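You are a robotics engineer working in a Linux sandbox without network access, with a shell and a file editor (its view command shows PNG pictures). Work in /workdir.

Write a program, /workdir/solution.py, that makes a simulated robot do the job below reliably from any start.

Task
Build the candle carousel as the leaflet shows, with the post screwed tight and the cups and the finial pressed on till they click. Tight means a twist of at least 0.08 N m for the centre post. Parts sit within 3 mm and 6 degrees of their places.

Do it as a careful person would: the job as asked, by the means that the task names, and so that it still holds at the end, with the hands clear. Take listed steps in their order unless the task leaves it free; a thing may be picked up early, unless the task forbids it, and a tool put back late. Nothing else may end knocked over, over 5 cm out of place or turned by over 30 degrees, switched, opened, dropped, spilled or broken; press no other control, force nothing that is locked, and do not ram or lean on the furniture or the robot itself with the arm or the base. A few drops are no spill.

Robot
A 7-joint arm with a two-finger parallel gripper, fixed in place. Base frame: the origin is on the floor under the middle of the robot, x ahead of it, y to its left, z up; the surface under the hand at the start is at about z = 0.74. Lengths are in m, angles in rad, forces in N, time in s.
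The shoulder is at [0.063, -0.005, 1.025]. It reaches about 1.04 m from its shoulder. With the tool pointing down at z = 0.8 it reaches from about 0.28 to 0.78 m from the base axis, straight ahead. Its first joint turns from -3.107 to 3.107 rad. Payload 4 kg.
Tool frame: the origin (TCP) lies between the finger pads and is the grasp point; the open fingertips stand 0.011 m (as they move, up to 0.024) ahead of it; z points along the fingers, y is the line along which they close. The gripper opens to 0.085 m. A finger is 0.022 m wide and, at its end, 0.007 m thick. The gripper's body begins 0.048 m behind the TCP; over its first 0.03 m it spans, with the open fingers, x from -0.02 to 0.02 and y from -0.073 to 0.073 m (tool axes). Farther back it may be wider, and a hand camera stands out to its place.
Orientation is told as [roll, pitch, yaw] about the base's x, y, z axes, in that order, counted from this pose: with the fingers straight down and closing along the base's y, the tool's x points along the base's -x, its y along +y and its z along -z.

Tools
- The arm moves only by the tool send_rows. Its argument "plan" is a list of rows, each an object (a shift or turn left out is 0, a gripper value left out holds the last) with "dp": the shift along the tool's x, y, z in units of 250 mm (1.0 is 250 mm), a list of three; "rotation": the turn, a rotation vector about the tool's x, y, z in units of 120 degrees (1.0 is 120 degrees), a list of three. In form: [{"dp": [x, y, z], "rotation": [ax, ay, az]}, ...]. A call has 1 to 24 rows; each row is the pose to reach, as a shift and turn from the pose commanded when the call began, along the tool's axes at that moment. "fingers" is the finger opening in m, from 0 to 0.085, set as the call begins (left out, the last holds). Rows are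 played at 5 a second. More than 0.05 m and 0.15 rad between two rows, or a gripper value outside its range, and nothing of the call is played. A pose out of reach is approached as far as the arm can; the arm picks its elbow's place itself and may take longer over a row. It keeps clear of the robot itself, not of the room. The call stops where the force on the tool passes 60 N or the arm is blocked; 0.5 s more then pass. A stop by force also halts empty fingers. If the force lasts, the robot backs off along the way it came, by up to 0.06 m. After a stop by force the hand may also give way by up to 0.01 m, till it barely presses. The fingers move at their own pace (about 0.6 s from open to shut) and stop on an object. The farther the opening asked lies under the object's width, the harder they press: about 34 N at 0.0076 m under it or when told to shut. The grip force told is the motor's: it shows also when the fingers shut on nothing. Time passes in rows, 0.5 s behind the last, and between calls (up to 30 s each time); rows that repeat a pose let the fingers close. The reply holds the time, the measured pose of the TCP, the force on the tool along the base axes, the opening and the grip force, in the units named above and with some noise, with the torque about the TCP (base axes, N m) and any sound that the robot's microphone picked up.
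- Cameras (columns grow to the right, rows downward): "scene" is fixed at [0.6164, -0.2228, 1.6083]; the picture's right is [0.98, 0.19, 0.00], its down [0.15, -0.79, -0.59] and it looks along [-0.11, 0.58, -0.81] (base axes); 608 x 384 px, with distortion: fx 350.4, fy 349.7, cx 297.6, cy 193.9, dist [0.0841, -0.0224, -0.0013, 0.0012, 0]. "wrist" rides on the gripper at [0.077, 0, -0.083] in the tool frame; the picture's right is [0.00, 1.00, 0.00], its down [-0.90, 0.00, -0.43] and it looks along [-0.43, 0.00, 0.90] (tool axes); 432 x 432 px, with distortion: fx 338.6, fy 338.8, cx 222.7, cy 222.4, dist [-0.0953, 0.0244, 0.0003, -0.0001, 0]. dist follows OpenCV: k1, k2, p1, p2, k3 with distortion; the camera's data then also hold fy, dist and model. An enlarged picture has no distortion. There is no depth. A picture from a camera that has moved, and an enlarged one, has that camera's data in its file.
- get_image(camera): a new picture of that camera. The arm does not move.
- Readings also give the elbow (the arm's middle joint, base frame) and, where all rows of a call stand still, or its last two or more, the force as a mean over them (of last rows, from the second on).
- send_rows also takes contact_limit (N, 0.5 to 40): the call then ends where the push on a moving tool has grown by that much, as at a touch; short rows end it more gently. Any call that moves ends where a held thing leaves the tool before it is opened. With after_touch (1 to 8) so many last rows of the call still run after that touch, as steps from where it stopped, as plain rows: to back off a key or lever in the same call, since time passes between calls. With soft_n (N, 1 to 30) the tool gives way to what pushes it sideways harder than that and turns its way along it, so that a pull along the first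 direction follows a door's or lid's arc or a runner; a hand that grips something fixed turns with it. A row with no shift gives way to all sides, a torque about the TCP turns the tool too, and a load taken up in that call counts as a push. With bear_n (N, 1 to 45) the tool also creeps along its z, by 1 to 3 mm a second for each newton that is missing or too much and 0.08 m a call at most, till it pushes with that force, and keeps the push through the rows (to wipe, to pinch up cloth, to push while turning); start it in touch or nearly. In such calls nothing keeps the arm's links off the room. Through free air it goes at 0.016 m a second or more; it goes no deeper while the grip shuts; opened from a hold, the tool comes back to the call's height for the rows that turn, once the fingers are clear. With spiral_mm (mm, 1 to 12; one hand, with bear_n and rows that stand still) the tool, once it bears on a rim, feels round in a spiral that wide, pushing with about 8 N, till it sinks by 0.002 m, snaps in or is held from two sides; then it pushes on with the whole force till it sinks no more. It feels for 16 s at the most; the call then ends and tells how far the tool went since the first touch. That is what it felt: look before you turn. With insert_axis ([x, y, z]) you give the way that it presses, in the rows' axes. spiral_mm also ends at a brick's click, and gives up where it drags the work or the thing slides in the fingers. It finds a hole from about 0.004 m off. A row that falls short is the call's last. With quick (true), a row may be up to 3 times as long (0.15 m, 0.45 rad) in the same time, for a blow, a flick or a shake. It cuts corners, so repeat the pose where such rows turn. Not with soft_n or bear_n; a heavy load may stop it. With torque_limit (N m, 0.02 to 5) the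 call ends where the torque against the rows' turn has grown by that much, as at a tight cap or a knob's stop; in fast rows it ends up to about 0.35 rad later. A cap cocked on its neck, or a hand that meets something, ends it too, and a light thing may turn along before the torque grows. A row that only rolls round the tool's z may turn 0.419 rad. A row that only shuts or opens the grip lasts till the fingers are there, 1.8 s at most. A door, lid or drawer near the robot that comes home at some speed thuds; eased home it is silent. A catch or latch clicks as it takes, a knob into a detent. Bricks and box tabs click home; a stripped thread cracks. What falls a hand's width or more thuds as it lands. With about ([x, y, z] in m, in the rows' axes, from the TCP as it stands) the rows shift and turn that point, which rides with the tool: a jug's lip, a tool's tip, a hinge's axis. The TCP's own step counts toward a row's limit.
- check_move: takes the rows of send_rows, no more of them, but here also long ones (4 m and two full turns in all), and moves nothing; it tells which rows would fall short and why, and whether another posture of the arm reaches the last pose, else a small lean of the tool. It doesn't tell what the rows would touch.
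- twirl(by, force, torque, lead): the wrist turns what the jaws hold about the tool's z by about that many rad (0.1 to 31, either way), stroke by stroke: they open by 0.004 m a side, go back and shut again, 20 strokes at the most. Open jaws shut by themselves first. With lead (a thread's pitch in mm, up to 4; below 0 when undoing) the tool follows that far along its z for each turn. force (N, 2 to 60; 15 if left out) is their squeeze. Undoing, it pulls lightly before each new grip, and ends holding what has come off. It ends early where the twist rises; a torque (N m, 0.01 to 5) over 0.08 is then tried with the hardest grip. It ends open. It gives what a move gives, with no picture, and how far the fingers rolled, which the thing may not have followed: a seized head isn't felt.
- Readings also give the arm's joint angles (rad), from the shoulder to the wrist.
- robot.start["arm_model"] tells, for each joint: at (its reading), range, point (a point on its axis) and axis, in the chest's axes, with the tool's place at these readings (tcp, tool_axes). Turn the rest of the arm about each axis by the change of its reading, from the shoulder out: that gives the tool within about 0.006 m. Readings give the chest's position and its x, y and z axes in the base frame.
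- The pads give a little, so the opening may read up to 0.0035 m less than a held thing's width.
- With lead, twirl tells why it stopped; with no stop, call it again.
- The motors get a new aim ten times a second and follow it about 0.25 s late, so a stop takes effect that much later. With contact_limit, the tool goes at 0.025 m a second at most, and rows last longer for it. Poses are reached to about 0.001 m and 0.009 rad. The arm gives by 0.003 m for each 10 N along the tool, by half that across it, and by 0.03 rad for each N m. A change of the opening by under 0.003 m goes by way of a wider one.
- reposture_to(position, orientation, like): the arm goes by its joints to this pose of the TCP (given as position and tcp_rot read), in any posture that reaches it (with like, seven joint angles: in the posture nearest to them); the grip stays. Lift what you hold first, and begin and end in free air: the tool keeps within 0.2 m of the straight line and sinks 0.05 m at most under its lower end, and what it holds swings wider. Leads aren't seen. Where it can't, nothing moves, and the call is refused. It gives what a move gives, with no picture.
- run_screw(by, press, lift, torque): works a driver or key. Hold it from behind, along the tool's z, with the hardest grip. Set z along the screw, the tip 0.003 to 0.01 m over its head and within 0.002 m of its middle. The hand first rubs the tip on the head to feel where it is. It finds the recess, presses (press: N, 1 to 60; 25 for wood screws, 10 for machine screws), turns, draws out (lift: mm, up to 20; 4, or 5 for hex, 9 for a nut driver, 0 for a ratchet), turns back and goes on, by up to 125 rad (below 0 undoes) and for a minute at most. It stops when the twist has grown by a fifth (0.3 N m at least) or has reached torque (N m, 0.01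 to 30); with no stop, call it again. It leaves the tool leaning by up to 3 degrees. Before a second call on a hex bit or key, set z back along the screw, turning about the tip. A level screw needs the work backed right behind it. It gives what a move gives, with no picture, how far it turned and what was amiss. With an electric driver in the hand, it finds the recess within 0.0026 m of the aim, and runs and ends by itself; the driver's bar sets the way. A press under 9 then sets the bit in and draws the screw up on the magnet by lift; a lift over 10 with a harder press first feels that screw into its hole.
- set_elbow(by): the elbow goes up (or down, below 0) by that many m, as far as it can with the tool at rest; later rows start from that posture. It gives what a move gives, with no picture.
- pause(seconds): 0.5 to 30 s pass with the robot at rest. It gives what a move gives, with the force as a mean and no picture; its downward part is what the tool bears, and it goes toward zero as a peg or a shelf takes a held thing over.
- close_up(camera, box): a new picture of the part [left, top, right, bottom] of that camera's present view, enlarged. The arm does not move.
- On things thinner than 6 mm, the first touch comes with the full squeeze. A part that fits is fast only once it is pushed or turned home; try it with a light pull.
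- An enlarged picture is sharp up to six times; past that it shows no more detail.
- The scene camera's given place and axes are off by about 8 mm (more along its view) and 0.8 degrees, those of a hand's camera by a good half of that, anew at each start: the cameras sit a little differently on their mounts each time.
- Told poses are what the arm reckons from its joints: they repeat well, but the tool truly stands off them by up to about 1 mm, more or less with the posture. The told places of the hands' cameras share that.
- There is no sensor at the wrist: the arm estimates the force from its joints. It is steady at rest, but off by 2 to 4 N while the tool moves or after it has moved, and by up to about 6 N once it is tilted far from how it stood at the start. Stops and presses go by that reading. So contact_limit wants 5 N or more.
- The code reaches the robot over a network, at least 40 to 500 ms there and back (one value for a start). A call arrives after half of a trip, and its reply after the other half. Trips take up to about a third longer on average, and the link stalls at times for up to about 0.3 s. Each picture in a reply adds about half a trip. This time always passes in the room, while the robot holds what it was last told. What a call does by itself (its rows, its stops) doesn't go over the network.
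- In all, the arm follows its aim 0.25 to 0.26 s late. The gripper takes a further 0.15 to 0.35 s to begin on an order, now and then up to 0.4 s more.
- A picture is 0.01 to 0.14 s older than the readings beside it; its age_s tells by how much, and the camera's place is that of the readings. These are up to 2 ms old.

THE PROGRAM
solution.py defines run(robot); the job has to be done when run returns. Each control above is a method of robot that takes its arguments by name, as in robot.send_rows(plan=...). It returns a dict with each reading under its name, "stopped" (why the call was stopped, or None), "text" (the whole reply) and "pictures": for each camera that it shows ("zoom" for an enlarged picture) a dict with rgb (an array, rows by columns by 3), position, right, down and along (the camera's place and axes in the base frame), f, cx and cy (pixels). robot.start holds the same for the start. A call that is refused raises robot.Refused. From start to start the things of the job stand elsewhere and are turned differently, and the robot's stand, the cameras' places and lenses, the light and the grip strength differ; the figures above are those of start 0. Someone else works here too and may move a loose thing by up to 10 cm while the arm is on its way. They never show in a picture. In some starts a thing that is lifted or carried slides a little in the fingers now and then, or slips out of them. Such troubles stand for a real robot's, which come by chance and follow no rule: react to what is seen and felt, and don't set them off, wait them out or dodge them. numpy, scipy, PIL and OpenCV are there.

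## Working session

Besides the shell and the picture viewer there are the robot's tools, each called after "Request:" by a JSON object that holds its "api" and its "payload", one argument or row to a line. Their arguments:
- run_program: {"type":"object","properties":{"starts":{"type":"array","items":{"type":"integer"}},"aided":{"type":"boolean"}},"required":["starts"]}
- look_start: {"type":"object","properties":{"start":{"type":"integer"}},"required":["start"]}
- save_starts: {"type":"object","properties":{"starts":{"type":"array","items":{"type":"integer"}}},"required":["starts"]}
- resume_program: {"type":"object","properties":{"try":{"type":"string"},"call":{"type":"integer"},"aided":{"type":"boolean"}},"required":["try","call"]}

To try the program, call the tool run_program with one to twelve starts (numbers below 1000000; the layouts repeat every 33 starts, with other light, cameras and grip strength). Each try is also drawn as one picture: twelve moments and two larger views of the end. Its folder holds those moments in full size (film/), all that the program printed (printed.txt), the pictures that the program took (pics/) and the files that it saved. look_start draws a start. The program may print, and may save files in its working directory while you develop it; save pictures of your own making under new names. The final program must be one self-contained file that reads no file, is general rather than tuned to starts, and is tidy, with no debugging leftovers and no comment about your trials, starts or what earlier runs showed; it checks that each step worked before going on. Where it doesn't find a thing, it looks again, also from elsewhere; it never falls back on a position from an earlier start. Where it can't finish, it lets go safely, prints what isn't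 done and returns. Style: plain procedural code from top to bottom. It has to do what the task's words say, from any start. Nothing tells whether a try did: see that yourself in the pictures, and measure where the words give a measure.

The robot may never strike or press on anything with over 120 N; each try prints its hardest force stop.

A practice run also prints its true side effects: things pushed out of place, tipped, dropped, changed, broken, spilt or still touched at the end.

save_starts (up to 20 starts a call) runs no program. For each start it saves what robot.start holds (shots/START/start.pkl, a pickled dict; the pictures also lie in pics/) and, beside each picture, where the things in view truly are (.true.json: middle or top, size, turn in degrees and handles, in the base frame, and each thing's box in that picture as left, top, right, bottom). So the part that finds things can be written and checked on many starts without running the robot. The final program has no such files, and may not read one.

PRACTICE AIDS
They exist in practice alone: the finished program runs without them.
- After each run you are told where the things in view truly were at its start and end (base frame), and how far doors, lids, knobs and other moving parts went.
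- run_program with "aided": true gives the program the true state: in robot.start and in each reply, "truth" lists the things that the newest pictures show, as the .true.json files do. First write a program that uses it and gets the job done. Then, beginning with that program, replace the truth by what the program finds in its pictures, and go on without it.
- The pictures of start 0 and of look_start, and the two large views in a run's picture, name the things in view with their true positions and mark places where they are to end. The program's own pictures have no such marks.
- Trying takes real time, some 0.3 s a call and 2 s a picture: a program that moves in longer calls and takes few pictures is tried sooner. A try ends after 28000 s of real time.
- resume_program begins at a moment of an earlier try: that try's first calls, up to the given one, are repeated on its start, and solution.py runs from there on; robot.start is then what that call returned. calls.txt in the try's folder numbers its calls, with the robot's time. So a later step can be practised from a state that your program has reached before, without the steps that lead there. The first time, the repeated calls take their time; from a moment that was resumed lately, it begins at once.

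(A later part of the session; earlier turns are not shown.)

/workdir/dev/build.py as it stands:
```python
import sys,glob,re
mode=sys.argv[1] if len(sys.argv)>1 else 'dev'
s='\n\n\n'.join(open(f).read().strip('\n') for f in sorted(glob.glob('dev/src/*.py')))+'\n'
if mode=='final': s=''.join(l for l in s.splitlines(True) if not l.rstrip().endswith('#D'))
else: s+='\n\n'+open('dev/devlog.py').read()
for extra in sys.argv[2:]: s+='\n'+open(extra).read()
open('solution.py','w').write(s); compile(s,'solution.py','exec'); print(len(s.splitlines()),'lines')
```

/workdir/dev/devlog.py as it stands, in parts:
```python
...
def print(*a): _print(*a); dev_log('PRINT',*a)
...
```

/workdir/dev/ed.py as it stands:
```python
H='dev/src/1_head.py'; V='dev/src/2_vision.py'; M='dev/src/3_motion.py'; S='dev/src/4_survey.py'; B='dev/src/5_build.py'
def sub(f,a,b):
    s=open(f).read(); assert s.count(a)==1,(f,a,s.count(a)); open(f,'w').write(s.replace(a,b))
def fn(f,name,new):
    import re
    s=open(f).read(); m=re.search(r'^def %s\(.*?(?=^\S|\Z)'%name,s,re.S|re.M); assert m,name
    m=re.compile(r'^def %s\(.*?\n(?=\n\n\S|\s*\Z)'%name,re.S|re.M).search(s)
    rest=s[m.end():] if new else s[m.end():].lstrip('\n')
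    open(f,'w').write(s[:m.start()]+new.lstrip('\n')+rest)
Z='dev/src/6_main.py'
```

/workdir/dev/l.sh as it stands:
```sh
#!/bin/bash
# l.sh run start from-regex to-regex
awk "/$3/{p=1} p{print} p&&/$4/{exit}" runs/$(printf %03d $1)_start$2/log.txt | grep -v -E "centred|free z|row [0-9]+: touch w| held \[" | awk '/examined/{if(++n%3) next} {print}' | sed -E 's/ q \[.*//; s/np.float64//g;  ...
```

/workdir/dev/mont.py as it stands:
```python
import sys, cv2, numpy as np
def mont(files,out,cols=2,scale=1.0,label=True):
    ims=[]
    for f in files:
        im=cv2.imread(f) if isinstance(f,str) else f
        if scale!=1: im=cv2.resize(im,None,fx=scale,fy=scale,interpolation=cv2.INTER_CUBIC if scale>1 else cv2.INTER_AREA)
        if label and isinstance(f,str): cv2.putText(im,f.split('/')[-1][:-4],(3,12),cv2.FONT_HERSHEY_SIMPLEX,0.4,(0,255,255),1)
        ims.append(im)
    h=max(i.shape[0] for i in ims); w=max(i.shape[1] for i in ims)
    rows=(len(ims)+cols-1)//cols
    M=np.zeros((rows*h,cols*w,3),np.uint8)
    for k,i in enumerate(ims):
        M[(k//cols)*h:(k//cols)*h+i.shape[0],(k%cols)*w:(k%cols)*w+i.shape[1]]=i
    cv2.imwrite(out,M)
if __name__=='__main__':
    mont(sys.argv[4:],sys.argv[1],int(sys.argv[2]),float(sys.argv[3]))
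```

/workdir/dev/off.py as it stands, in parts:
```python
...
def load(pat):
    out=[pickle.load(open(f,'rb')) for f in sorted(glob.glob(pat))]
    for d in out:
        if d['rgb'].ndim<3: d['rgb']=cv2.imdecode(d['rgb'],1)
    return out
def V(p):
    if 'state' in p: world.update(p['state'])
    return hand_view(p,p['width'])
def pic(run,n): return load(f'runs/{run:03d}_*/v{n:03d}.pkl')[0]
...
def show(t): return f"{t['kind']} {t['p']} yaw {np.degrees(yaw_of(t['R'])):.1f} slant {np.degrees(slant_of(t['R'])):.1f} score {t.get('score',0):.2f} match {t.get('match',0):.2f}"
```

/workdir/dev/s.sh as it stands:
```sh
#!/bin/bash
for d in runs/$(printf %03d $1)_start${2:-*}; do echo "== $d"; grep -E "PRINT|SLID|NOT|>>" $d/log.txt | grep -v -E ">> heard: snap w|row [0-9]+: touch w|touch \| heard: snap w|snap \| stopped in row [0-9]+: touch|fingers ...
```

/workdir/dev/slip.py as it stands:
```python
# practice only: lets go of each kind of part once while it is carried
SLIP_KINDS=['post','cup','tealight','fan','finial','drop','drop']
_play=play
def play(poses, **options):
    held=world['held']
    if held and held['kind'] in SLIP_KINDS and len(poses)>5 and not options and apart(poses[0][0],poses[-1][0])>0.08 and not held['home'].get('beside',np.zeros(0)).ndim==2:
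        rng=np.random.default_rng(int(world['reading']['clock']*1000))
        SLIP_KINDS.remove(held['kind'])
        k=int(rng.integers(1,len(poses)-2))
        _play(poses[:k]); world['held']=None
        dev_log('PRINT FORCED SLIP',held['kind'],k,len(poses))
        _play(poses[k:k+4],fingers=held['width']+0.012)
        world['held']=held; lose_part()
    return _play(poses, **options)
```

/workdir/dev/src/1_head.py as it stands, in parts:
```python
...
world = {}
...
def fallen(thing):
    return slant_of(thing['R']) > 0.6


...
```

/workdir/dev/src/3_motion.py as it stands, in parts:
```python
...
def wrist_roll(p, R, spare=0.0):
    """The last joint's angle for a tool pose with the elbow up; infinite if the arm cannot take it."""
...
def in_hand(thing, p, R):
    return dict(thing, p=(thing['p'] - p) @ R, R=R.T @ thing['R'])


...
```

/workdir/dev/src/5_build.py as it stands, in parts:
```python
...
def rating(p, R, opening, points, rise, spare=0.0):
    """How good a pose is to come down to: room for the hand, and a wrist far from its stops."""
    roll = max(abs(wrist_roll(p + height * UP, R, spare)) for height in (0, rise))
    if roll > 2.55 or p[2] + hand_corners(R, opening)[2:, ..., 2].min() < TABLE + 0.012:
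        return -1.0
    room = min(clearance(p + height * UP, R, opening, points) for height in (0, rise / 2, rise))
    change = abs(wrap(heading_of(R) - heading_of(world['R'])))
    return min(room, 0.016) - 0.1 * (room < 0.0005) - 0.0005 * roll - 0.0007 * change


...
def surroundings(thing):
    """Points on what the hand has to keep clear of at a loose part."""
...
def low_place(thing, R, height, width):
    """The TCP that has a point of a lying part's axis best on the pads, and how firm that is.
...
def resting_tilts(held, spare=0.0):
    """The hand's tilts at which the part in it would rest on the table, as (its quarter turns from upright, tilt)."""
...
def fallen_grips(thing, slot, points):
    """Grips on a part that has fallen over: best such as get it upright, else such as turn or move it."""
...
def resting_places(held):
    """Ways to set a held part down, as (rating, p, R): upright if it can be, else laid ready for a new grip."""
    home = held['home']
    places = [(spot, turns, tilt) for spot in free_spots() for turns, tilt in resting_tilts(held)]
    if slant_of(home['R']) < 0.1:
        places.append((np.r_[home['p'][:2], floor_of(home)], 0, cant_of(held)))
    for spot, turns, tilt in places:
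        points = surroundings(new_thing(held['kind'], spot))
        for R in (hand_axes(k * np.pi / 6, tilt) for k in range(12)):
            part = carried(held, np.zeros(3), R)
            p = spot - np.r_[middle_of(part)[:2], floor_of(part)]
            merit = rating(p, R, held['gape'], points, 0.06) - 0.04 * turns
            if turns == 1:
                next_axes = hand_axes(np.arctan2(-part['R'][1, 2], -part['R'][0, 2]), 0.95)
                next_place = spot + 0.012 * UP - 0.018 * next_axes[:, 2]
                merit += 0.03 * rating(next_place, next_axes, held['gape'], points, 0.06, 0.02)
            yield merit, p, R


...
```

```bash
cd /workdir; sed -i 's/|fingers rolled"/|fingers rolled|arm can: row 1 w"/' dev/s.sh; bash dev/s.sh 23
```

```text
== runs/023_start37
[670 c0]   >> 0.93 times; it has an f, cx and cy of its own w 0.0846 g 0.0000
[792 c39] PRINT set down 0.0156 [0.33 0.46 0.77] -0.5633
[946 c127] PRINT FORCED SLIP fan 1 14
[948 c128] PRINT the fan slipped out of the fingers
[1079 c186] PRINT FORCED SLIP finial 3 12
[1081 c187]   >> heard: thud w 0.0324 g 0.1000
[1081 c187] PRINT the finial slipped out of the fingers
[1171 c229] PRINT set down -0.0245 [0.68 0.06 0.77] -0.0099
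[1224 c250] PRINT set down -0.0244 [0.68 0.06 0.77] -0.0107
[1272 c271] PRINT set down -0.0246 [0.64 0.1  0.77] -0.0093
[1327 c293] PRINT set down 0.0158 [0.28 0.48 0.77] -0.5934
[1409 c335] PRINT FORCED SLIP drop 10 16
[1410 c336]   >> heard: thud w 0.0261 g 0.1000
[1410 c336] PRINT the drop slipped out of the fingers
[1463 c369] PRINT FORCED SLIP drop 2 12
[1464 c370]   >> heard: thud w 0.0261 g 0.0000
[1464 c370] PRINT the drop slipped out of the fingers
[1619 c455]   SLID drop [-3.82  0.33  9.36] [-0.   -4.26  0.31]
[1619 c455] PRINT set down -0.0257 [0.68 0.03 0.78] 0.2430
[1624 c457]   SLID drop [  3.1   -0.5  -10.32] [ 0.01  4.49 -0.12]
[1730 c512] PRINT The carousel is built.
```

```bash
cd /workdir && bash dev/l.sh 23 37 "c21[0-9]\].*STEP" "c293\] PRINT" | grep -E "grip|examined|PRINT|STEP"; bash dev/l.sh 23 37 "c4[0-9]+\].*STEP drop 2" "c512\] PRINT" | grep -v ELBOW
```

```text
c438 STEP drop 2 cpu 204.2486
c438 grip 0.0119 roll 1.1678 tilt 0.1500 0.0144 True
c446 v169 examined drop [661.7 352. 741.4] slant 84.7 sc 0.89 m 0.88 |T d [-0.1 1.2 -1.7] tilt 84 moved [-2.74 25.37 4.62] 84.7deg
c446 grip -0.0047 roll -0.4399 tilt 0.1500 0.0144 False
c449 v170 near drop [661.5 351.9 741.8] slant 85.2 sc 0.89 m 0.90 |T d [-0.2 1.1 -1.6] tilt 84 moved [-0.2 0.06 -0.4 ] 0.5deg
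c453 v171 gripped drop [661.1 351.4 741.7] slant 85.0 sc 0.89 m 0.66 |T d [-0.8 1. -1.6] tilt 84 moved [-0.52 0.48 0.12] 0.7deg
c455 v172 in hand drop [656.5 351. 777.2] slant 89.3 m 0.66 |T d [-5.2 0.4 -8.5] tilt 84 moved [-4.05 -0. 4.78] 4.3deg
c455 SLID drop [-3.82 0.33 9.36] [-0. -4.26 0.31]
c455 PRINT set down -0.0257 [0.68 0.03 0.78] 0.2430
c457 v173 in hand drop [681. 87.4 786.8] slant 79.3 m 0.72 |T d [ 0.4 0.5 -1.4] tilt 79 moved [ 3.85 -0.36 -5.25] 4.5deg
c457 SLID drop [ 3.1 -0.5 -10.32] [ 0.01 4.49 -0.12]
c467 v176 examined drop [676.9 87.1 740.4] slant 84.0 sc 0.94 m 0.85 |T d [ 0.3 -0.2 -1.3] tilt 84 moved [ 0.87 -2.98 -0.09] 6.0deg
c467 grip 0.0106 roll -1.2547 tilt -0.3600 0.0144 True
c471 v177 near drop [676.8 87.6 740.1] slant 83.7 sc 0.94 m 0.79 |T d [ 0.3 0.4 -1.5] tilt 84 moved [-0.55 0.21 0.29] 0.5deg
c478 v178 gripped drop [677.4 88.7 740. ] slant 83.5 sc 0.94 m 0.61 |T d [ 0.1 1.4 -2.5] tilt 84 moved [-1.05 -0.58 0.12] 1.6deg
c479 placing 0.0113 roll 2.4743 tilt 1.0949
c482 >> out of reach, approached as far as the arm can: row 1 w 0.0144 g 22.9000
c483 v179 in hand drop [508.9 341.4 926.8] slant 0.6 m 0.86 |T d [ 0. 0.7 -0.7] tilt 1 moved [-1.57 -0.47 -1.59] 0.4deg
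c483 v179 locked drop [508.6 342.4 924.3] slant 1.1 m 0.86 |T d [-0.1 1.9 -3.2] tilt 1 moved [-0.59 -0.44 0.93] 0.9deg
c483 adj drop [-0. 0.05 0.94] [ 0.54 -0.66 0.57]
c484 v180 fan fan [534.2 425.1 875.6] slant 3.5 m 0.92 |T d [ 4. 14.2 -1.5] tilt 3 moved [-0.99 1.33 -0.02] 2.0deg
c484 placing 0.0125 roll 2.4844 tilt 1.1067
c486 v181 in hand drop [512.4 341.4 898.2] slant 0.2 m 0.89 |T d [ 0.3 0.3 -0.3] tilt 1 moved [-1.18 -0.13 -2.67] 0.5deg
c486 v181 locked drop [512.3 342.5 895.5] slant 0.4 m 0.89 |T d [ 0.2 1.7 -3. ] tilt 1 moved [-0.1 0.04 0.11] 0.1deg
c487 v182 fan fan [534.4 425.5 875.6] slant 3.6 m 0.91 |T d [ 4.3 14.5 -1.5] tilt 3 moved [ 0.25 0.35 -0. ] 0.1deg
c487 placing 0.0125 roll 2.4834 tilt 1.1067
c490 v183 ring fan [534.5 425.8 875.5] slant 3.1 m 0.72 |T d [ 4.4 14.6 -1.5] tilt 3 moved [0.33 0.15 0.02] 0.8deg
c490 ring off [-0.12 -0.81]
c493 v184 ring fan [534.8 426.1 875.4] slant 2.0 m 0.90 |T d [ 4.3 14.8 -1.6] tilt 3 moved [0.22 0.38 0.13] 1.2deg
c493 ring off [-0.11 0.04]
c493 steer -1.1226
c495 lowered: gap 8.4416 off [-2.18 0.91] F [0.1, -0.5, 2.9]
c498 v185 seated drop [510. 342.8 837.4] slant 0.7 sc 0.84 m 0.93 |T d [ 0.2 0.1 -1.1] tilt 0 moved [-0.9 -1.07 1.02] 0.7deg
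c498 STEP end 0 cpu 242.9375
c500 v186 find fan fan [534.1 427.2 875.3] slant 0.3 m 0.93 |T d [ 4.1 15.3 -0.7] tilt 0 moved [1.12 0.57 0.09] 1.7deg
c501 v187 seated drop [617.6 447.4 837.9] slant 0.3 sc 0.78 m 0.97 |T d [-0.5 0.5 0.4] tilt 0 moved [0.33 0.18 0.56] 0.3deg
c502 v188 seated drop [475.9 489.2 837.5] slant 0.2 sc 0.88 m 0.89 |T d [-0.2 1.2 -1. ] tilt 0 moved [-0.99 -0.06 0.93] 0.2deg
c503 v189 seated drop [509.4 344.7 838.1] slant 0.1 sc 0.72 m 0.95 |T d [-0.7 1.7 -0.4] tilt 0 moved [ 0.06 -0.16 0.35] 0.1deg
c504 v190 seated finial [534.1 427.5 911.9] slant 0.3 sc 0.81 m 0.98 |T d [-0.9 0.6 -0.1] tilt 0 moved [0.13 0.05 0.03] 0.3deg
c505 v191 seated tealight [549.3 481.1 772.6] slant 0.2 sc 0.02 m 1.00 |T d [0.3 1.1 0.6] tilt 0 moved [-0.24 0.24 -0.15] 0.2deg
c507 v192 seated tealight [549.3 480.9 771.8] slant 0.3 sc 0.82 m 1.00 |T d [ 0.3 0.9 -0.2] tilt 0 moved [-0.39 0.05 0.66] 0.3deg
c508 v193 seated tealight [480.1 413.2 771.2] slant 0.3 sc 0.72 m 0.99 |T d [-1. 1.2 -0.8] tilt 0 moved [0.78 0.79 1.21] 0.3deg
c509 v194 seated tealight [573.3 388. 772.3] slant 0.3 sc 0.11 m 0.85 |T d [-0.8 1. 0.3] tilt 0 moved [1.01 0.34 0.16] 0.3deg
c511 v195 seated tealight [574.9 387.5 770.3] slant 1.3 sc 0.17 m 0.60 |T d [ 0.7 0.5 -1.7] tilt 0 moved [-0.6 0.74 2.14] 1.3deg
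c511 FINAL 1.1061 0.2959
c512 PRINT The carousel is built.
```

View /workdir/runs/023_start37/film.png

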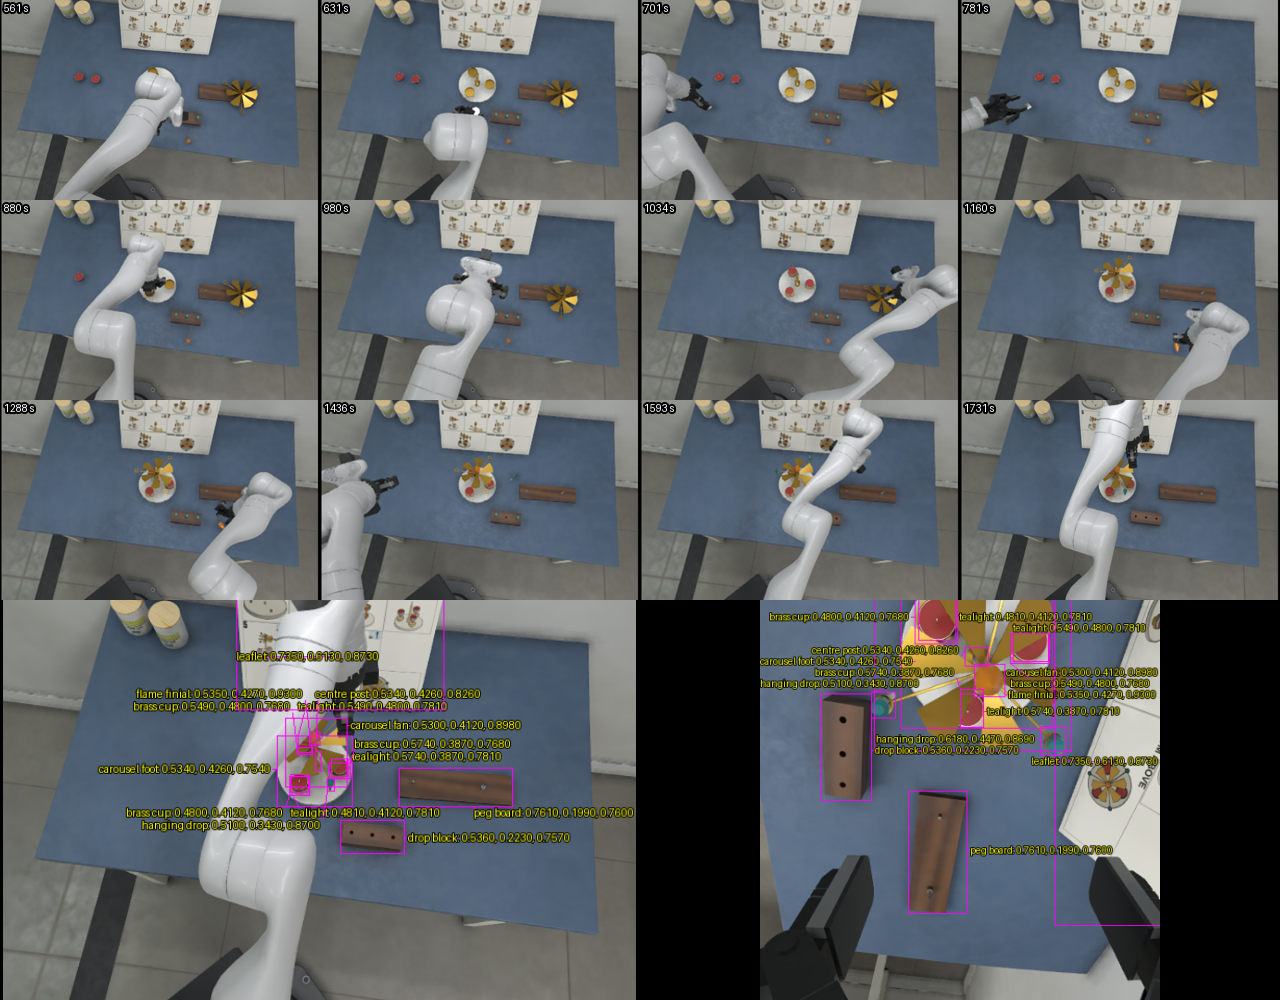

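```bash
cd /workdir && bash dev/l.sh 23 37 "FORCED SLIP finial" "c293\] PRINT" | grep -E "grip |examined|PRINT|STEP"; cat > tmp/a.py <<'E'
exec(open('dev/off.py').read())
import re
ns=[int(re.search(r' v(\d+) ',l).group(1)) for l in open('runs/023_start37/log.txt') if 'near finial' in l]
st=sorted(glob.glob('runs/023_start37/state_*'),key=lambda f:abs(int(re.search(r'state_(\d+)',f).group(1))-210))[0]
for n in ns[1:4]:
    world.update(pickle.load(open(st,'rb')))
    v=V(pic(23,n)); x=[x for x in world['loose'] if fallen(x)][0]; print(show(x),x['R'][:,2],len(x['beside']))
    G=list(fallen_grips(x,0,surroundings(x)))[:22]
    for g in G: 
        t=np.arcsin(g['R'][2,0])
        if t>.7 or t<-.5: print('  ',round(t,2),round(g['merit'],4),round(low_place(x,g['R'],.0125,.0196)[1],4),round(rating(g['p'],g['R'],.032,surroundings(x),.06),4), round(wrist_roll(g['p'],g['R']),2), resting_tilts(in_hand(x,g['p'],g['R']),.1))
E
python3 tmp/a.py | sed 's/np.float64//g'
```

```text
c186 PRINT FORCED SLIP finial 3 12
c187 PRINT Trying again: the finial slipped out of the fingers
c207 STEP finial 0 cpu 115.8499
c207 grip 0.0148 roll 0.4486 tilt 0.0000 0.0196 True
c209 grip 0.0072 roll 0.4576 tilt 0.0000 0.0196 True
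c219 v83 examined finial [571.4 60.1 749.4] slant 92.7 sc 0.88 m 0.98 |T d [ 0.5 0.1 -0.5] tilt 93 moved [-8.32 -2.58 -9.38] 92.7deg
c219 grip -0.0000 roll 0.8634 tilt -0.0200 0.0196 False
c229 PRINT set down -0.0245 [0.68 0.06 0.77] -0.0099
c240 v90 examined finial [689.4 76.2 748.7] slant 92.8 sc 0.88 m 0.92 |T d [-0.5 0.6 -1.1] tilt 93 moved [-0.75 -0.17 1.72] 0.5deg
c240 grip -0.0000 roll 0.9305 tilt -0.0200 0.0196 False
c250 PRINT set down -0.0244 [0.68 0.06 0.77] -0.0107
c261 v97 examined finial [689.2 77.3 748.8] slant 92.8 sc 0.88 m 0.98 |T d [-0.7 0.7 -1.1] tilt 93 moved [-1.73 -0.63 1.29] 0.6deg
c261 grip -0.0000 roll 0.9304 tilt -0.0200 0.0196 False
c271 PRINT set down -0.0246 [0.64 0.1 0.77] -0.0093
c282 v104 examined finial [640.1 119. 748.8] slant 92.7 sc 0.90 m 0.76 |T d [-1. 0. -1.] tilt 93 moved [-0.78 0.16 1.73] 0.8deg
c282 grip 0.0125 roll 2.4274 tilt 1.0000 0.0196 False
c293 PRINT set down 0.0158 [0.28 0.48 0.77] -0.5934Traceback (most recent call last):
  File "/workdir/tmp/a.py", line 7, in <module>
    v=V(pic(23,n)); x=[x for x in world['loose'] if fallen(x)][0]; print(show(x),x['R'][:,2],len(x['beside']))
                      ~~~~~~~~~~~~~~~~~~~~~~~~~~~~~~~~~~~~~~~~^^^
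IndexError: list index out of range
```

```bash
cd /workdir && cat > tmp/e.py <<'E'
exec(open('dev/ed.py').read())
sub(B,"if roll > 2.55 or","if roll > 2.55 - 10 * spare or")
sub(B,"-part['R'][0, 2]), 0.95)","-part['R'][0, 2]), 1.0)")
sub(B,"merit += 0.03 * rating(next_place, next_axes, held['gape'], points, 0.06, 0.02)","merit += max(rating(next_place, next_axes, held['gape'], points, 0.06, 0.03), -0.02)")
E
python3 tmp/e.py; python3 dev/build.py dev dev/slip.py
```

```text
1925 lines
```

Request:
{"api": "run_program", "payload": {
  "starts": [33,34,35,36,38,39,40,41,45,47],
  "aided": true
}}

```text
start 33: the program ran to its end; ended at 1648 s after 762 calls; force stops 1, the hardest at 78 N; side effects: none; picture: runs/024_start33/film.png
truly, at the start (base frame, m): carousel foot middle [0.57, 0.492, 0.754], turned -63.0 degrees; tealight middle [0.322, 0.614, 0.749], turned 114.0 degrees; tealight middle [0.489, 0.352, 0.749], turned -98.0 degrees; tealight middle [0.393, 0.556, 0.749], turned 129.0 degrees; carousel fan middle [0.878, 0.232, 0.783], turned -43.0 degrees; hanging drop middle [0.635, 0.321, 0.777], turned -53.0 degrees; hanging drop middle [0.662, 0.285, 0.777], turned -53.0 degrees; hanging drop middle [0.689, 0.248, 0.778], turned -53.0 degrees; brass cup middle [0.39, 0.424, 0.752], turned -91.0 degrees; brass cup middle [0.264, 0.683, 0.752], turned -169.0 degrees; brass cup middle [0.456, 0.619, 0.752], turned -69.0 degrees; centre post middle [0.775, 0.349, 0.822], turned -43.0 degrees; flame finial middle [0.755, 0.024, 0.758], turned 153.0 degrees; drop block middle [0.662, 0.285, 0.757], turned -53.0 degrees
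truly, at the end (base frame, m): carousel foot middle [0.552, 0.468, 0.754], turned -71.0 degrees; tealight middle [0.51, 0.505, 0.781], turned 57.0 degrees; tealight middle [0.605, 0.487, 0.781], turned 158.0 degrees; tealight middle [0.542, 0.413, 0.781], turned 178.0 degrees; carousel fan middle [0.537, 0.466, 0.898], turned -78.0 degrees; hanging drop middle [0.508, 0.446, 0.762], turned -67.0 degrees; hanging drop middle [0.543, 0.581, 0.746], turned 52.0 degrees; hanging drop middle [0.579, 0.549, 0.866], turned -78.0 degrees; brass cup middle [0.51, 0.505, 0.768], turned -147.0 degrees; brass cup middle [0.542, 0.413, 0.768], turned 48.0 degrees; brass cup middle [0.605, 0.487, 0.768], turned -95.0 degrees; centre post middle [0.552, 0.468, 0.826], turned -42.0 degrees; flame finial middle [0.552, 0.47, 0.93], turned 145.0 degrees; drop block middle [0.662, 0.284, 0.757], turned -53.0 degrees; leaflet middle [0.814, 0.62, 0.873], turned -47.0 degrees
Trying again: the post slipped out of the fingers
Trying again: the cup slipped out of the fingers
Trying again: the tealight slipped out of the fingers
Trying again: the tealight slipped out of the fingers
Trying again: the fan slipped out of the fingers
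Trying again: the finial slipped out of the fingers
Trying again: the fingers missed the drop
Trying again: the drop slipped out of the fingers
Trying again: there is no room for the hand
Trying again: there is no room for the hand
Trying again: the drop slipped out of the fingers
Trying again: there is no room for the hand
Trying again: the arm did not get where it was sent
Trying again: there is no room for the hand
Trying again: there is no room for the hand
Trying again: there is no room for the hand
Trying again: there is no room for the hand
Not done: drop 2, drop 3; there is no room for the hand.

start 34: the program ran to its end; ended at 2154 s after 933 calls; force stops 0; side effects: none; picture: runs/024_start34/film.png
truly, at the start (base frame, m): carousel foot middle [0.557, 0.446, 0.754], turned -44.0 degrees; tealight middle [0.472, 0.581, 0.749], turned 56.0 degrees; tealight middle [0.208, 0.682, 0.749], turned -39.0 degrees; tealight middle [0.355, 0.626, 0.749], turned 64.0 degrees; carousel fan middle [0.775, 0.253, 0.783], turned -46.0 degrees; hanging drop middle [0.499, 0.266, 0.777], turned -23.0 degrees; hanging drop middle [0.541, 0.248, 0.777], turned -23.0 degrees; hanging drop middle [0.583, 0.23, 0.778], turned -23.0 degrees; brass cup middle [0.211, 0.571, 0.752], turned 86.0 degrees; brass cup middle [0.34, 0.367, 0.752], turned -23.0 degrees; brass cup middle [0.249, 0.462, 0.752], turned 97.0 degrees; centre post middle [0.679, 0.376, 0.822], turned -46.0 degrees; flame finial middle [0.547, 0.099, 0.758], turned -170.0 degrees; drop block middle [0.541, 0.248, 0.757], turned -23.0 degrees
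truly, at the end (base frame, m): carousel foot middle [0.558, 0.446, 0.754], turned -44.0 degrees; tealight middle [0.597, 0.486, 0.781], turned -63.0 degrees; tealight middle [0.573, 0.392, 0.781], turned 22.0 degrees; tealight middle [0.504, 0.459, 0.781], turned -21.0 degrees; carousel fan middle [0.547, 0.435, 0.898], turned -44.0 degrees; hanging drop middle [0.499, 0.266, 0.777], turned -23.0 degrees; hanging drop middle [0.541, 0.248, 0.777], turned -23.0 degrees; hanging drop middle [0.583, 0.23, 0.778], turned -23.0 degrees; brass cup middle [0.573, 0.392, 0.768], turned 84.0 degrees; brass cup middle [0.503, 0.459, 0.768], turned -7.0 degrees; brass cup middle [0.597, 0.486, 0.768], turned 8.0 degrees; centre post middle [0.558, 0.446, 0.826], turned 46.0 degrees; flame finial middle [0.667, 0.322, 0.749], turned 62.0 degrees; peg board middle [0.744, 0.307, 0.76], turned -46.0 degrees; drop block middle [0.541, 0.248, 0.757], turned -23.0 degrees; leaflet middle [0.721, 0.598, 0.873], turned -47.0 degrees
Trying again: the post slipped out of the fingers
Trying again: the cup slipped out of the fingers
Trying again: the tealight slipped out of the fingers
Trying again: the fan slipped out of the fingers
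Trying again: the finial slipped out of the fingers
Trying again: the finial cannot be taken
Trying again: the finial cannot be taken
Trying again: the finial cannot be taken
Trying again: the finial cannot be taken
Trying again: the finial cannot be taken
Trying again: the finial cannot be taken
Not done: finial 1, drop 1, drop 2, drop 3; the finial cannot be taken.

start 35: the program crashed; ended at 150 s after 93 calls; force stops 0; side effects: none; picture: runs/024_start35/film.png
truly, at the start (base frame, m): carousel foot middle [0.442, -0.067, 0.754], turned 99.0 degrees; tealight middle [0.33, 0.115, 0.749], turned 127.0 degrees; tealight middle [0.64, 0.202, 0.749], turned -7.0 degrees; tealight middle [0.529, 0.112, 0.749], turned 42.0 degrees; carousel fan middle [0.603, -0.406, 0.783], turned -92.0 degrees; hanging drop middle [0.431, -0.296, 0.777], turned -66.0 degrees; hanging drop middle [0.449, -0.338, 0.777], turned -66.0 degrees; hanging drop middle [0.467, -0.379, 0.778], turned -66.0 degrees; brass cup middle [0.531, 0.203, 0.752], turned 66.0 degrees; brass cup middle [0.444, 0.236, 0.752], turned -142.0 degrees; brass cup middle [0.632, -0.102, 0.752], turned -41.0 degrees; centre post middle [0.622, -0.251, 0.822], turned -92.0 degrees; flame finial middle [0.435, -0.232, 0.758], turned -177.0 degrees
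truly, at the end (base frame, m): carousel foot middle [0.442, -0.066, 0.754], turned 99.0 degrees; tealight middle [0.33, 0.115, 0.749], turned 127.0 degrees; tealight middle [0.64, 0.202, 0.749], turned -7.0 degrees; tealight middle [0.529, 0.112, 0.749], turned 42.0 degrees; carousel fan middle [0.603, -0.406, 0.783], turned -92.0 degrees; hanging drop middle [0.431, -0.296, 0.777], turned -66.0 degrees; hanging drop middle [0.449, -0.338, 0.777], turned -66.0 degrees; hanging drop middle [0.467, -0.379, 0.778], turned -66.0 degrees; brass cup middle [0.531, 0.203, 0.752], turned 66.0 degrees; brass cup middle [0.444, 0.236, 0.752], turned -142.0 degrees; brass cup middle [0.632, -0.102, 0.752], turned -41.0 degrees; centre post middle [0.441, -0.066, 0.83], turned -85.0 degrees; flame finial middle [0.435, -0.232, 0.758], turned -177.0 degrees; drop block middle [0.449, -0.338, 0.757], turned -66.0 degrees; peg board middle [0.62, -0.346, 0.76], turned -92.0 degrees; leaflet middle [0.8, -0.066, 0.873], turned -93.0 degrees
Trying again: the post slipped out of the fingers
Traceback (most recent call last):
  File "solution.py", line 1903, in run
    pickle.dump(robot.start['pictures'],open('first.pkl','wb')); _run(DevRobot(robot))
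                                                                 ~~~~^^^^^^^^^^^^^^^^^
  File "solution.py", line 1821, in run
    work(robot)  #D
    ~~~~^^^^^^^
  File "solution.py", line 1831, in work
    build_in(kind, slot)
    ~~~~~~~~^^^^^^^^^^^^
  File "solution.py", line 1705, in build_in
    if put_in(seat, attempt > 0):
       ~~~~~~^^^^^^^^^^^^^^^^^^^
  File "solution.py", line 1637, in screw_in
    regrip_post(seat)
    ~~~~~~~~~~~^^^^^^
  File "solution.py", line 1659, in regrip_post
    close_on(fit, post['width'], post['gape'])
                  ~~~~^^^^^^^^^
KeyError: 'width'

start 36: the program ran to its end; ended at 1405 s after 597 calls; force stops 0; side effects: none; picture: runs/024_start36/film.png
truly, at the start (base frame, m): carousel foot middle [0.518, 0.283, 0.754], turned -47.0 degrees; tealight middle [0.268, 0.32, 0.749], turned 135.0 degrees; tealight middle [0.21, 0.415, 0.749], turned 52.0 degrees; tealight middle [0.182, 0.339, 0.749], turned -32.0 degrees; carousel fan middle [0.792, 0.095, 0.783], turned -32.0 degrees; hanging drop middle [0.506, 0.076, 0.777], turned -41.0 degrees; hanging drop middle [0.539, 0.046, 0.777], turned -41.0 degrees; hanging drop middle [0.573, 0.015, 0.778], turned -41.0 degrees; brass cup middle [0.467, 0.469, 0.752], turned -92.0 degrees; brass cup middle [0.327, 0.515, 0.752], turned 27.0 degrees; brass cup middle [0.356, 0.424, 0.752], turned -23.0 degrees; centre post middle [0.668, 0.189, 0.822], turned -32.0 degrees; flame finial middle [0.47, 0.155, 0.758], turned 161.0 degrees
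truly, at the end (base frame, m): carousel foot middle [0.518, 0.283, 0.754], turned -47.0 degrees; tealight middle [0.559, 0.322, 0.781], turned 58.0 degrees; tealight middle [0.531, 0.229, 0.781], turned 142.0 degrees; tealight middle [0.464, 0.3, 0.781], turned -18.0 degrees; carousel fan middle [0.507, 0.272, 0.898], turned -47.0 degrees; hanging drop middle [0.506, 0.076, 0.777], turned -41.0 degrees; hanging drop middle [0.539, 0.046, 0.777], turned -41.0 degrees; hanging drop middle [0.573, 0.015, 0.778], turned -41.0 degrees; brass cup middle [0.559, 0.321, 0.768], turned -76.0 degrees; brass cup middle [0.464, 0.299, 0.768], turned 25.0 degrees; brass cup middle [0.531, 0.228, 0.768], turned 5.0 degrees; centre post middle [0.518, 0.283, 0.826], turned -22.0 degrees; flame finial middle [0.508, 0.207, 0.776], turned 174.0 degrees; drop block middle [0.539, 0.046, 0.757], turned -41.0 degrees; peg board middle [0.749, 0.139, 0.76], turned -32.0 degrees; leaflet middle [0.799, 0.419, 0.873], turned -48.0 degrees
Trying again: the post slipped out of the fingers
Trying again: the cup slipped out of the fingers
Trying again: the tealight slipped out of the fingers
Trying again: the fan slipped out of the fingers
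Trying again: the finial slipped out of the fingers
Trying again: there is no room for the hand
Trying again: there is no room for the hand
Trying again: there is no room for the hand
Trying again: there is no room for the hand
Trying again: there is no room for the hand
Trying again: there is no room for the hand
Not done: finial 1, drop 1, drop 2, drop 3; there is no room for the hand.

start 38: the program ran to its end; ended at 1602 s after 857 calls; force stops 0; side effects: none; picture: runs/024_start38/film.png
truly, at the start (base frame, m): carousel foot middle [0.529, 0.375, 0.754], turned -38.0 degrees; tealight middle [0.199, 0.556, 0.749], turned -43.0 degrees; tealight middle [0.327, 0.215, 0.749], turned -119.0 degrees; tealight middle [0.392, 0.274, 0.749], turned 138.0 degrees; carousel fan middle [0.814, 0.132, 0.783], turned -39.0 degrees; hanging drop middle [0.464, 0.214, 0.777], turned -46.0 degrees; hanging drop middle [0.495, 0.181, 0.777], turned -46.0 degrees; hanging drop middle [0.527, 0.148, 0.778], turned -46.0 degrees; brass cup middle [0.423, 0.489, 0.752], turned -80.0 degrees; brass cup middle [0.195, 0.375, 0.752], turned 82.0 degrees; brass cup middle [0.293, 0.457, 0.752], turned 144.0 degrees; centre post middle [0.702, 0.24, 0.822], turned -39.0 degrees; flame finial middle [0.693, 0.081, 0.758], turned -81.0 degrees
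truly, at the end (base frame, m): carousel foot middle [0.526, 0.373, 0.754], turned -38.0 degrees; tealight middle [0.547, 0.321, 0.781], turned 9.0 degrees; tealight middle [0.471, 0.381, 0.781], turned -87.0 degrees; tealight middle [0.561, 0.417, 0.781], turned 166.0 degrees; carousel fan middle [0.516, 0.361, 0.898], turned -38.0 degrees; hanging drop middle [0.473, 0.305, 0.87], turned 47.0 degrees; hanging drop middle [0.494, 0.453, 0.869], turned -145.0 degrees; hanging drop middle [0.611, 0.361, 0.87], turned -25.0 degrees; brass cup middle [0.547, 0.321, 0.768], turned 47.0 degrees; brass cup middle [0.47, 0.381, 0.768], turned 104.0 degrees; brass cup middle [0.561, 0.417, 0.768], turned 108.0 degrees; centre post middle [0.526, 0.373, 0.826], turned -51.0 degrees; flame finial middle [0.526, 0.373, 0.93], turned 109.0 degrees; leaflet middle [0.684, 0.547, 0.873], turned -46.0 degrees; drop block middle [0.495, 0.182, 0.757], turned -46.0 degrees; peg board middle [0.777, 0.181, 0.76], turned -39.0 degrees
Trying again: the post slipped out of the fingers
Trying again: the post slipped out of the fingers
Trying again: the cup slipped out of the fingers
Trying again: the tealight slipped out of the fingers
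Trying again: the tealight slipped out of the fingers
Trying again: the fan slipped out of the fingers
Trying again: the finial slipped out of the fingers
Trying again: the arm did not get where it was sent
Trying again: the drop slipped out of the fingers
Trying again: the drop slipped out of the fingers
Trying again: the drop is not where it was
The carousel is built.

start 39: the program ran to its end; ended at 1393 s after 482 calls; force stops 0; side effects: none; picture: runs/024_start39/film.png
truly, at the start (base frame, m): carousel foot middle [0.394, 0.069, 0.754], turned 50.0 degrees; tealight middle [0.604, -0.037, 0.749], turned -150.0 degrees; tealight middle [0.611, 0.078, 0.749], turned 19.0 degrees; tealight middle [0.637, 0.208, 0.749], turned -148.0 degrees; carousel fan middle [0.564, -0.39, 0.783], turned -85.0 degrees; hanging drop middle [0.337, -0.11, 0.777], turned -83.0 degrees; hanging drop middle [0.343, -0.154, 0.777], turned -83.0 degrees; hanging drop middle [0.348, -0.2, 0.778], turned -83.0 degrees; brass cup middle [0.592, 0.407, 0.752], turned -161.0 degrees; brass cup middle [0.393, 0.257, 0.752], turned 132.0 degrees; brass cup middle [0.301, 0.327, 0.752], turned 110.0 degrees; centre post middle [0.567, -0.234, 0.822], turned -85.0 degrees; flame finial middle [0.642, -0.117, 0.758], turned -7.0 degrees; drop block middle [0.343, -0.154, 0.757], turned -83.0 degrees; leaflet middle [0.813, 0.066, 0.873], turned -88.0 degrees
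truly, at the end (base frame, m): carousel foot middle [0.392, 0.07, 0.754], turned 49.0 degrees; tealight middle [0.611, 0.078, 0.749], turned 19.0 degrees; carousel fan middle [0.564, -0.39, 0.783], turned -85.0 degrees; hanging drop middle [0.337, -0.11, 0.777], turned -83.0 degrees; hanging drop middle [0.343, -0.154, 0.777], turned -83.0 degrees; hanging drop middle [0.348, -0.2, 0.778], turned -83.0 degrees; brass cup middle [0.35, 0.106, 0.768], turned 84.0 degrees; centre post middle [0.392, 0.07, 0.826], turned -68.0 degrees; flame finial middle [0.642, -0.117, 0.758], turned -7.0 degrees; wooden lid middle [0.838, 0.37, 0.819], turned -96.0 degrees; wooden lid middle [0.863, 0.465, 0.819], turned -82.0 degrees; candle middle [0.838, 0.37, 0.78], turned -96.0 degrees; candle middle [0.863, 0.465, 0.78], turned -82.0 degrees; leaflet middle [0.813, 0.066, 0.873], turned -88.0 degrees
Trying again: the post slipped out of the fingers
Trying again: the cup slipped out of the fingers
Trying again: the tealight slipped out of the fingers
Trying again: the tealight is not where it was
Trying again: the tealight is not where it was
Trying again: the tealight is not where it was
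Trying again: the tealight is not where it was
Trying again: the tealight is not where it was
Trying again: the tealight is not where it was
Not done: tealight 1, tealight 2, tealight 3, fan 1, finial 1, drop 1, drop 2, drop 3; the tealight is not where it was.

start 40: the program ran to its end; ended at 1125 s after 413 calls; force stops 0; side effects: none; picture: runs/024_start40/film.png
truly, at the start (base frame, m): carousel foot middle [0.555, 0.257, 0.754], turned -48.0 degrees; tealight middle [0.322, 0.366, 0.749], turned -117.0 degrees; tealight middle [0.358, 0.651, 0.749], turned -115.0 degrees; tealight middle [0.445, 0.175, 0.749], turned -73.0 degrees; carousel fan middle [0.832, 0.05, 0.783], turned -46.0 degrees; hanging drop middle [0.487, 0.106, 0.777], turned -72.0 degrees; hanging drop middle [0.501, 0.063, 0.777], turned -72.0 degrees; hanging drop middle [0.514, 0.02, 0.778], turned -72.0 degrees; brass cup middle [0.468, 0.384, 0.752], turned 150.0 degrees; brass cup middle [0.346, 0.443, 0.752], turned -83.0 degrees; brass cup middle [0.447, 0.478, 0.752], turned 170.0 degrees; centre post middle [0.735, 0.172, 0.822], turned -46.0 degrees; flame finial middle [0.721, -0.056, 0.758], turned 162.0 degrees; drop block middle [0.501, 0.063, 0.757], turned -72.0 degrees; leaflet middle [0.732, 0.461, 0.873], turned -46.0 degrees
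truly, at the end (base frame, m): carousel foot middle [0.555, 0.257, 0.754], turned -48.0 degrees; tealight middle [0.322, 0.366, 0.749], turned -117.0 degrees; tealight middle [0.358, 0.651, 0.749], turned -115.0 degrees; tealight middle [0.445, 0.175, 0.749], turned -73.0 degrees; carousel fan middle [0.833, 0.049, 0.783], turned -46.0 degrees; hanging drop middle [0.487, 0.106, 0.777], turned -72.0 degrees; hanging drop middle [0.501, 0.063, 0.777], turned -72.0 degrees; hanging drop middle [0.514, 0.02, 0.778], turned -72.0 degrees; brass cup middle [0.468, 0.384, 0.752], turned 150.0 degrees; brass cup middle [0.346, 0.443, 0.752], turned -83.0 degrees; brass cup middle [0.447, 0.478, 0.752], turned 170.0 degrees; centre post middle [0.161, 0.54, 0.81], turned -57.0 degrees; flame finial middle [0.721, -0.056, 0.758], turned 162.0 degrees
Trying again: the post slipped out of the fingers
Trying again: the post cannot be taken
Trying again: the post cannot be taken
Trying again: the post cannot be taken
Trying again: the post cannot be taken
Trying again: the post cannot be taken
Trying again: the post cannot be taken
Not done: post 1, cup 1, cup 2, cup 3, tealight 1, tealight 2, tealight 3, fan 1, finial 1, drop 1, drop 2, drop 3; the post cannot be taken.

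start 41: the program ran to its end; ended at 1535 s after 730 calls; force stops 0; side effects: cr drop2 is still touched; picture: runs/024_start41/film.png
truly, at the start (base frame, m): carousel foot middle [0.536, -0.016, 0.754], turned -109.0 degrees; tealight middle [0.468, 0.128, 0.749], turned 178.0 degrees; tealight middle [0.326, 0.11, 0.749], turned 56.0 degrees; tealight middle [0.406, 0.233, 0.749], turned -152.0 degrees; carousel fan middle [0.596, -0.444, 0.783], turned -80.0 degrees; hanging drop middle [0.448, -0.174, 0.777], turned -110.0 degrees; hanging drop middle [0.432, -0.216, 0.777], turned -110.0 degrees; hanging drop middle [0.416, -0.259, 0.778], turned -110.0 degrees; brass cup middle [0.332, -0.063, 0.752], turned -128.0 degrees; brass cup middle [0.653, 0.263, 0.752], turned 42.0 degrees; brass cup middle [0.604, 0.356, 0.752], turned -145.0 degrees; centre post middle [0.584, -0.289, 0.822], turned -80.0 degrees; flame finial middle [0.614, -0.193, 0.758], turned -175.0 degrees; leaflet middle [0.807, -0.004, 0.873], turned -92.0 degrees
truly, at the end (base frame, m): carousel foot middle [0.536, -0.017, 0.754], turned -109.0 degrees; tealight middle [0.494, -0.054, 0.781], turned 129.0 degrees; tealight middle [0.589, -0.035, 0.781], turned -82.0 degrees; tealight middle [0.525, 0.038, 0.781], turned 97.0 degrees; carousel fan middle [0.521, -0.013, 0.898], turned -108.0 degrees; hanging drop middle [0.448, -0.174, 0.777], turned -110.0 degrees; hanging drop middle [0.432, -0.216, 0.777], turned -110.0 degrees; hanging drop middle [0.592, -0.024, 1.042], turned 11.0 degrees; brass cup middle [0.525, 0.038, 0.768], turned -113.0 degrees; brass cup middle [0.493, -0.054, 0.768], turned -24.0 degrees; brass cup middle [0.589, -0.035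, 0.768], turned 166.0 degrees; centre post middle [0.536, -0.017, 0.826], turned -172.0 degrees; flame finial middle [0.536, -0.019, 0.93], turned 8.0 degrees; leaflet middle [0.807, -0.004, 0.873], turned -92.0 degrees; drop block middle [0.432, -0.216, 0.757], turned -110.0 degrees
Trying again: the post slipped out of the fingers
Trying again: the cup slipped out of the fingers
Trying again: the tealight slipped out of the fingers
Trying again: the fan slipped out of the fingers
Trying again: the finial slipped out of the fingers
Trying again: the drop slipped out of the fingers
Trying again: the arm did not get where it was sent
Trying again: it found no way there; nothing moved
Trying again: it found no way there; nothing moved
Trying again: it found no way there; nothing moved
Trying again: it found no way there; nothing moved
Trying again: it found no way there; nothing moved
While setting the part down: the arm did not get where it was sent
Not done: drop 1, drop 2, drop 3; it found no way there; nothing moved.

start 45: the program ran to its end; ended at 2182 s after 964 calls; force stops 0; side effects: none; picture: runs/024_start45/film.png
truly, at the start (base frame, m): carousel foot middle [0.45, 0.333, 0.754], turned -48.0 degrees; tealight middle [0.486, 0.522, 0.749], turned -38.0 degrees; tealight middle [0.255, 0.378, 0.749], turned 76.0 degrees; tealight middle [0.337, 0.428, 0.749], turned -104.0 degrees; carousel fan middle [0.771, 0.124, 0.783], turned -27.0 degrees; hanging drop middle [0.51, 0.113, 0.777], turned -15.0 degrees; hanging drop middle [0.553, 0.101, 0.777], turned -15.0 degrees; hanging drop middle [0.597, 0.088, 0.778], turned -15.0 degrees; brass cup middle [0.386, 0.49, 0.752], turned 79.0 degrees; brass cup middle [0.547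, 0.427, 0.752], turned 36.0 degrees; brass cup middle [0.277, 0.577, 0.752], turned -103.0 degrees; centre post middle [0.639, 0.207, 0.822], turned -27.0 degrees; flame finial middle [0.66, 0.363, 0.758], turned -72.0 degrees; drop block middle [0.553, 0.101, 0.757], turned -15.0 degrees; leaflet middle [0.704, 0.506, 0.873], turned -46.0 degrees
truly, at the end (base frame, m): carousel foot middle [0.45, 0.334, 0.754], turned -48.0 degrees; tealight middle [0.462, 0.279, 0.781], turned 34.0 degrees; tealight middle [0.492, 0.37, 0.781], turned 8.0 degrees; tealight middle [0.397, 0.351, 0.781], turned -27.0 degrees; carousel fan middle [0.438, 0.324, 0.898], turned -49.0 degrees; hanging drop middle [0.531, 0.306, 0.87], turned -25.0 degrees; hanging drop middle [0.434, 0.418, 0.869], turned -23.0 degrees; hanging drop middle [0.384, 0.277, 0.87], turned 40.0 degrees; brass cup middle [0.461, 0.279, 0.768], turned 120.0 degrees; brass cup middle [0.397, 0.351, 0.768], turned 41.0 degrees; brass cup middle [0.492, 0.371, 0.768], turned -108.0 degrees; centre post middle [0.45, 0.334, 0.826], turned 33.0 degrees; flame finial middle [0.45, 0.334, 0.93], turned -157.0 degrees; leaflet middle [0.704, 0.507, 0.873], turned -46.0 degrees; drop block middle [0.552, 0.101, 0.757], turned -15.0 degrees
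Trying again: the post slipped out of the fingers
Trying again: the post cannot be taken
Trying again: the post is not where it was
Trying again: the post cannot be taken
Trying again: the post is not where it was
Trying again: the cup slipped out of the fingers
Trying again: the tealight slipped out of the fingers
Trying again: the tealight does not go in
Trying again: the fan slipped out of the fingers
Trying again: the finial slipped out of the fingers
Trying again: the drop slipped out of the fingers
Trying again: the drop slipped out of the fingers
The carousel is built.

start 47: the program ran to its end; ended at 1989 s after 909 calls; force stops 0; side effects: none; picture: runs/024_start47/film.png
truly, at the start (base frame, m): carousel foot middle [0.506, 0.305, 0.754], turned -54.0 degrees; tealight middle [0.427, 0.514, 0.749], turned -118.0 degrees; tealight middle [0.261, 0.355, 0.749], turned 168.0 degrees; tealight middle [0.468, 0.461, 0.749], turned -115.0 degrees; carousel fan middle [0.76, 0.107, 0.783], turned -49.0 degrees; hanging drop middle [0.558, 0.116, 0.777], turned -54.0 degrees; hanging drop middle [0.584, 0.079, 0.777], turned -54.0 degrees; hanging drop middle [0.61, 0.042, 0.778], turned -54.0 degrees; brass cup middle [0.318, 0.228, 0.752], turned -28.0 degrees; brass cup middle [0.252, 0.535, 0.752], turned 141.0 degrees; brass cup middle [0.379, 0.443, 0.752], turned -136.0 degrees; centre post middle [0.67, 0.234, 0.822], turned -49.0 degrees; flame finial middle [0.449, 0.134, 0.758], turned -50.0 degrees; drop block middle [0.584, 0.08, 0.757], turned -54.0 degrees; peg board middle [0.732, 0.162, 0.76], turned -49.0 degrees; leaflet middle [0.669, 0.554, 0.873], turned -48.0 degrees
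truly, at the end (base frame, m): carousel foot middle [0.506, 0.305, 0.754], turned -54.0 degrees; tealight middle [0.455, 0.327, 0.781], turned 158.0 degrees; tealight middle [0.551, 0.339, 0.781], turned -169.0 degrees; tealight middle [0.513, 0.249, 0.781], turned -78.0 degrees; carousel fan middle [0.493, 0.296, 0.898], turned -54.0 degrees; hanging drop middle [0.498, 0.39, 0.867], turned -89.0 degrees; hanging drop middle [0.585, 0.27, 0.874], turned -160.0 degrees; hanging drop middle [0.437, 0.253, 0.868], turned -94.0 degrees; brass cup middle [0.552, 0.338, 0.768], turned 45.0 degrees; brass cup middle [0.513, 0.249, 0.768], turned -167.0 degrees; brass cup middle [0.455, 0.327, 0.768], turned -129.0 degrees; centre post middle [0.506, 0.305, 0.826], turned -44.0 degrees; flame finial middle [0.504, 0.306, 0.93], turned -21.0 degrees; leaflet middle [0.669, 0.554, 0.873], turned -48.0 degrees; drop block middle [0.584, 0.08, 0.757], turned -54.0 degrees
Trying again: the post slipped out of the fingers
Trying again: the cup slipped out of the fingers
Trying again: the tealight slipped out of the fingers
Trying again: the fan slipped out of the fingers
Trying again: the finial slipped out of the fingers
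Trying again: the drop slipped out of the fingers
Trying again: the drop slipped out of the fingers
Trying again: the drop is not where it was
Trying again: the drop is not where it was
Trying again: there is no room for the hand
Trying again: the drop is not where it was
Trying again: the drop is not where it was
Trying again: there is no room for the hand
Trying again: the drop is not where it was
Not done: drop 3; the drop is not where it was.
```

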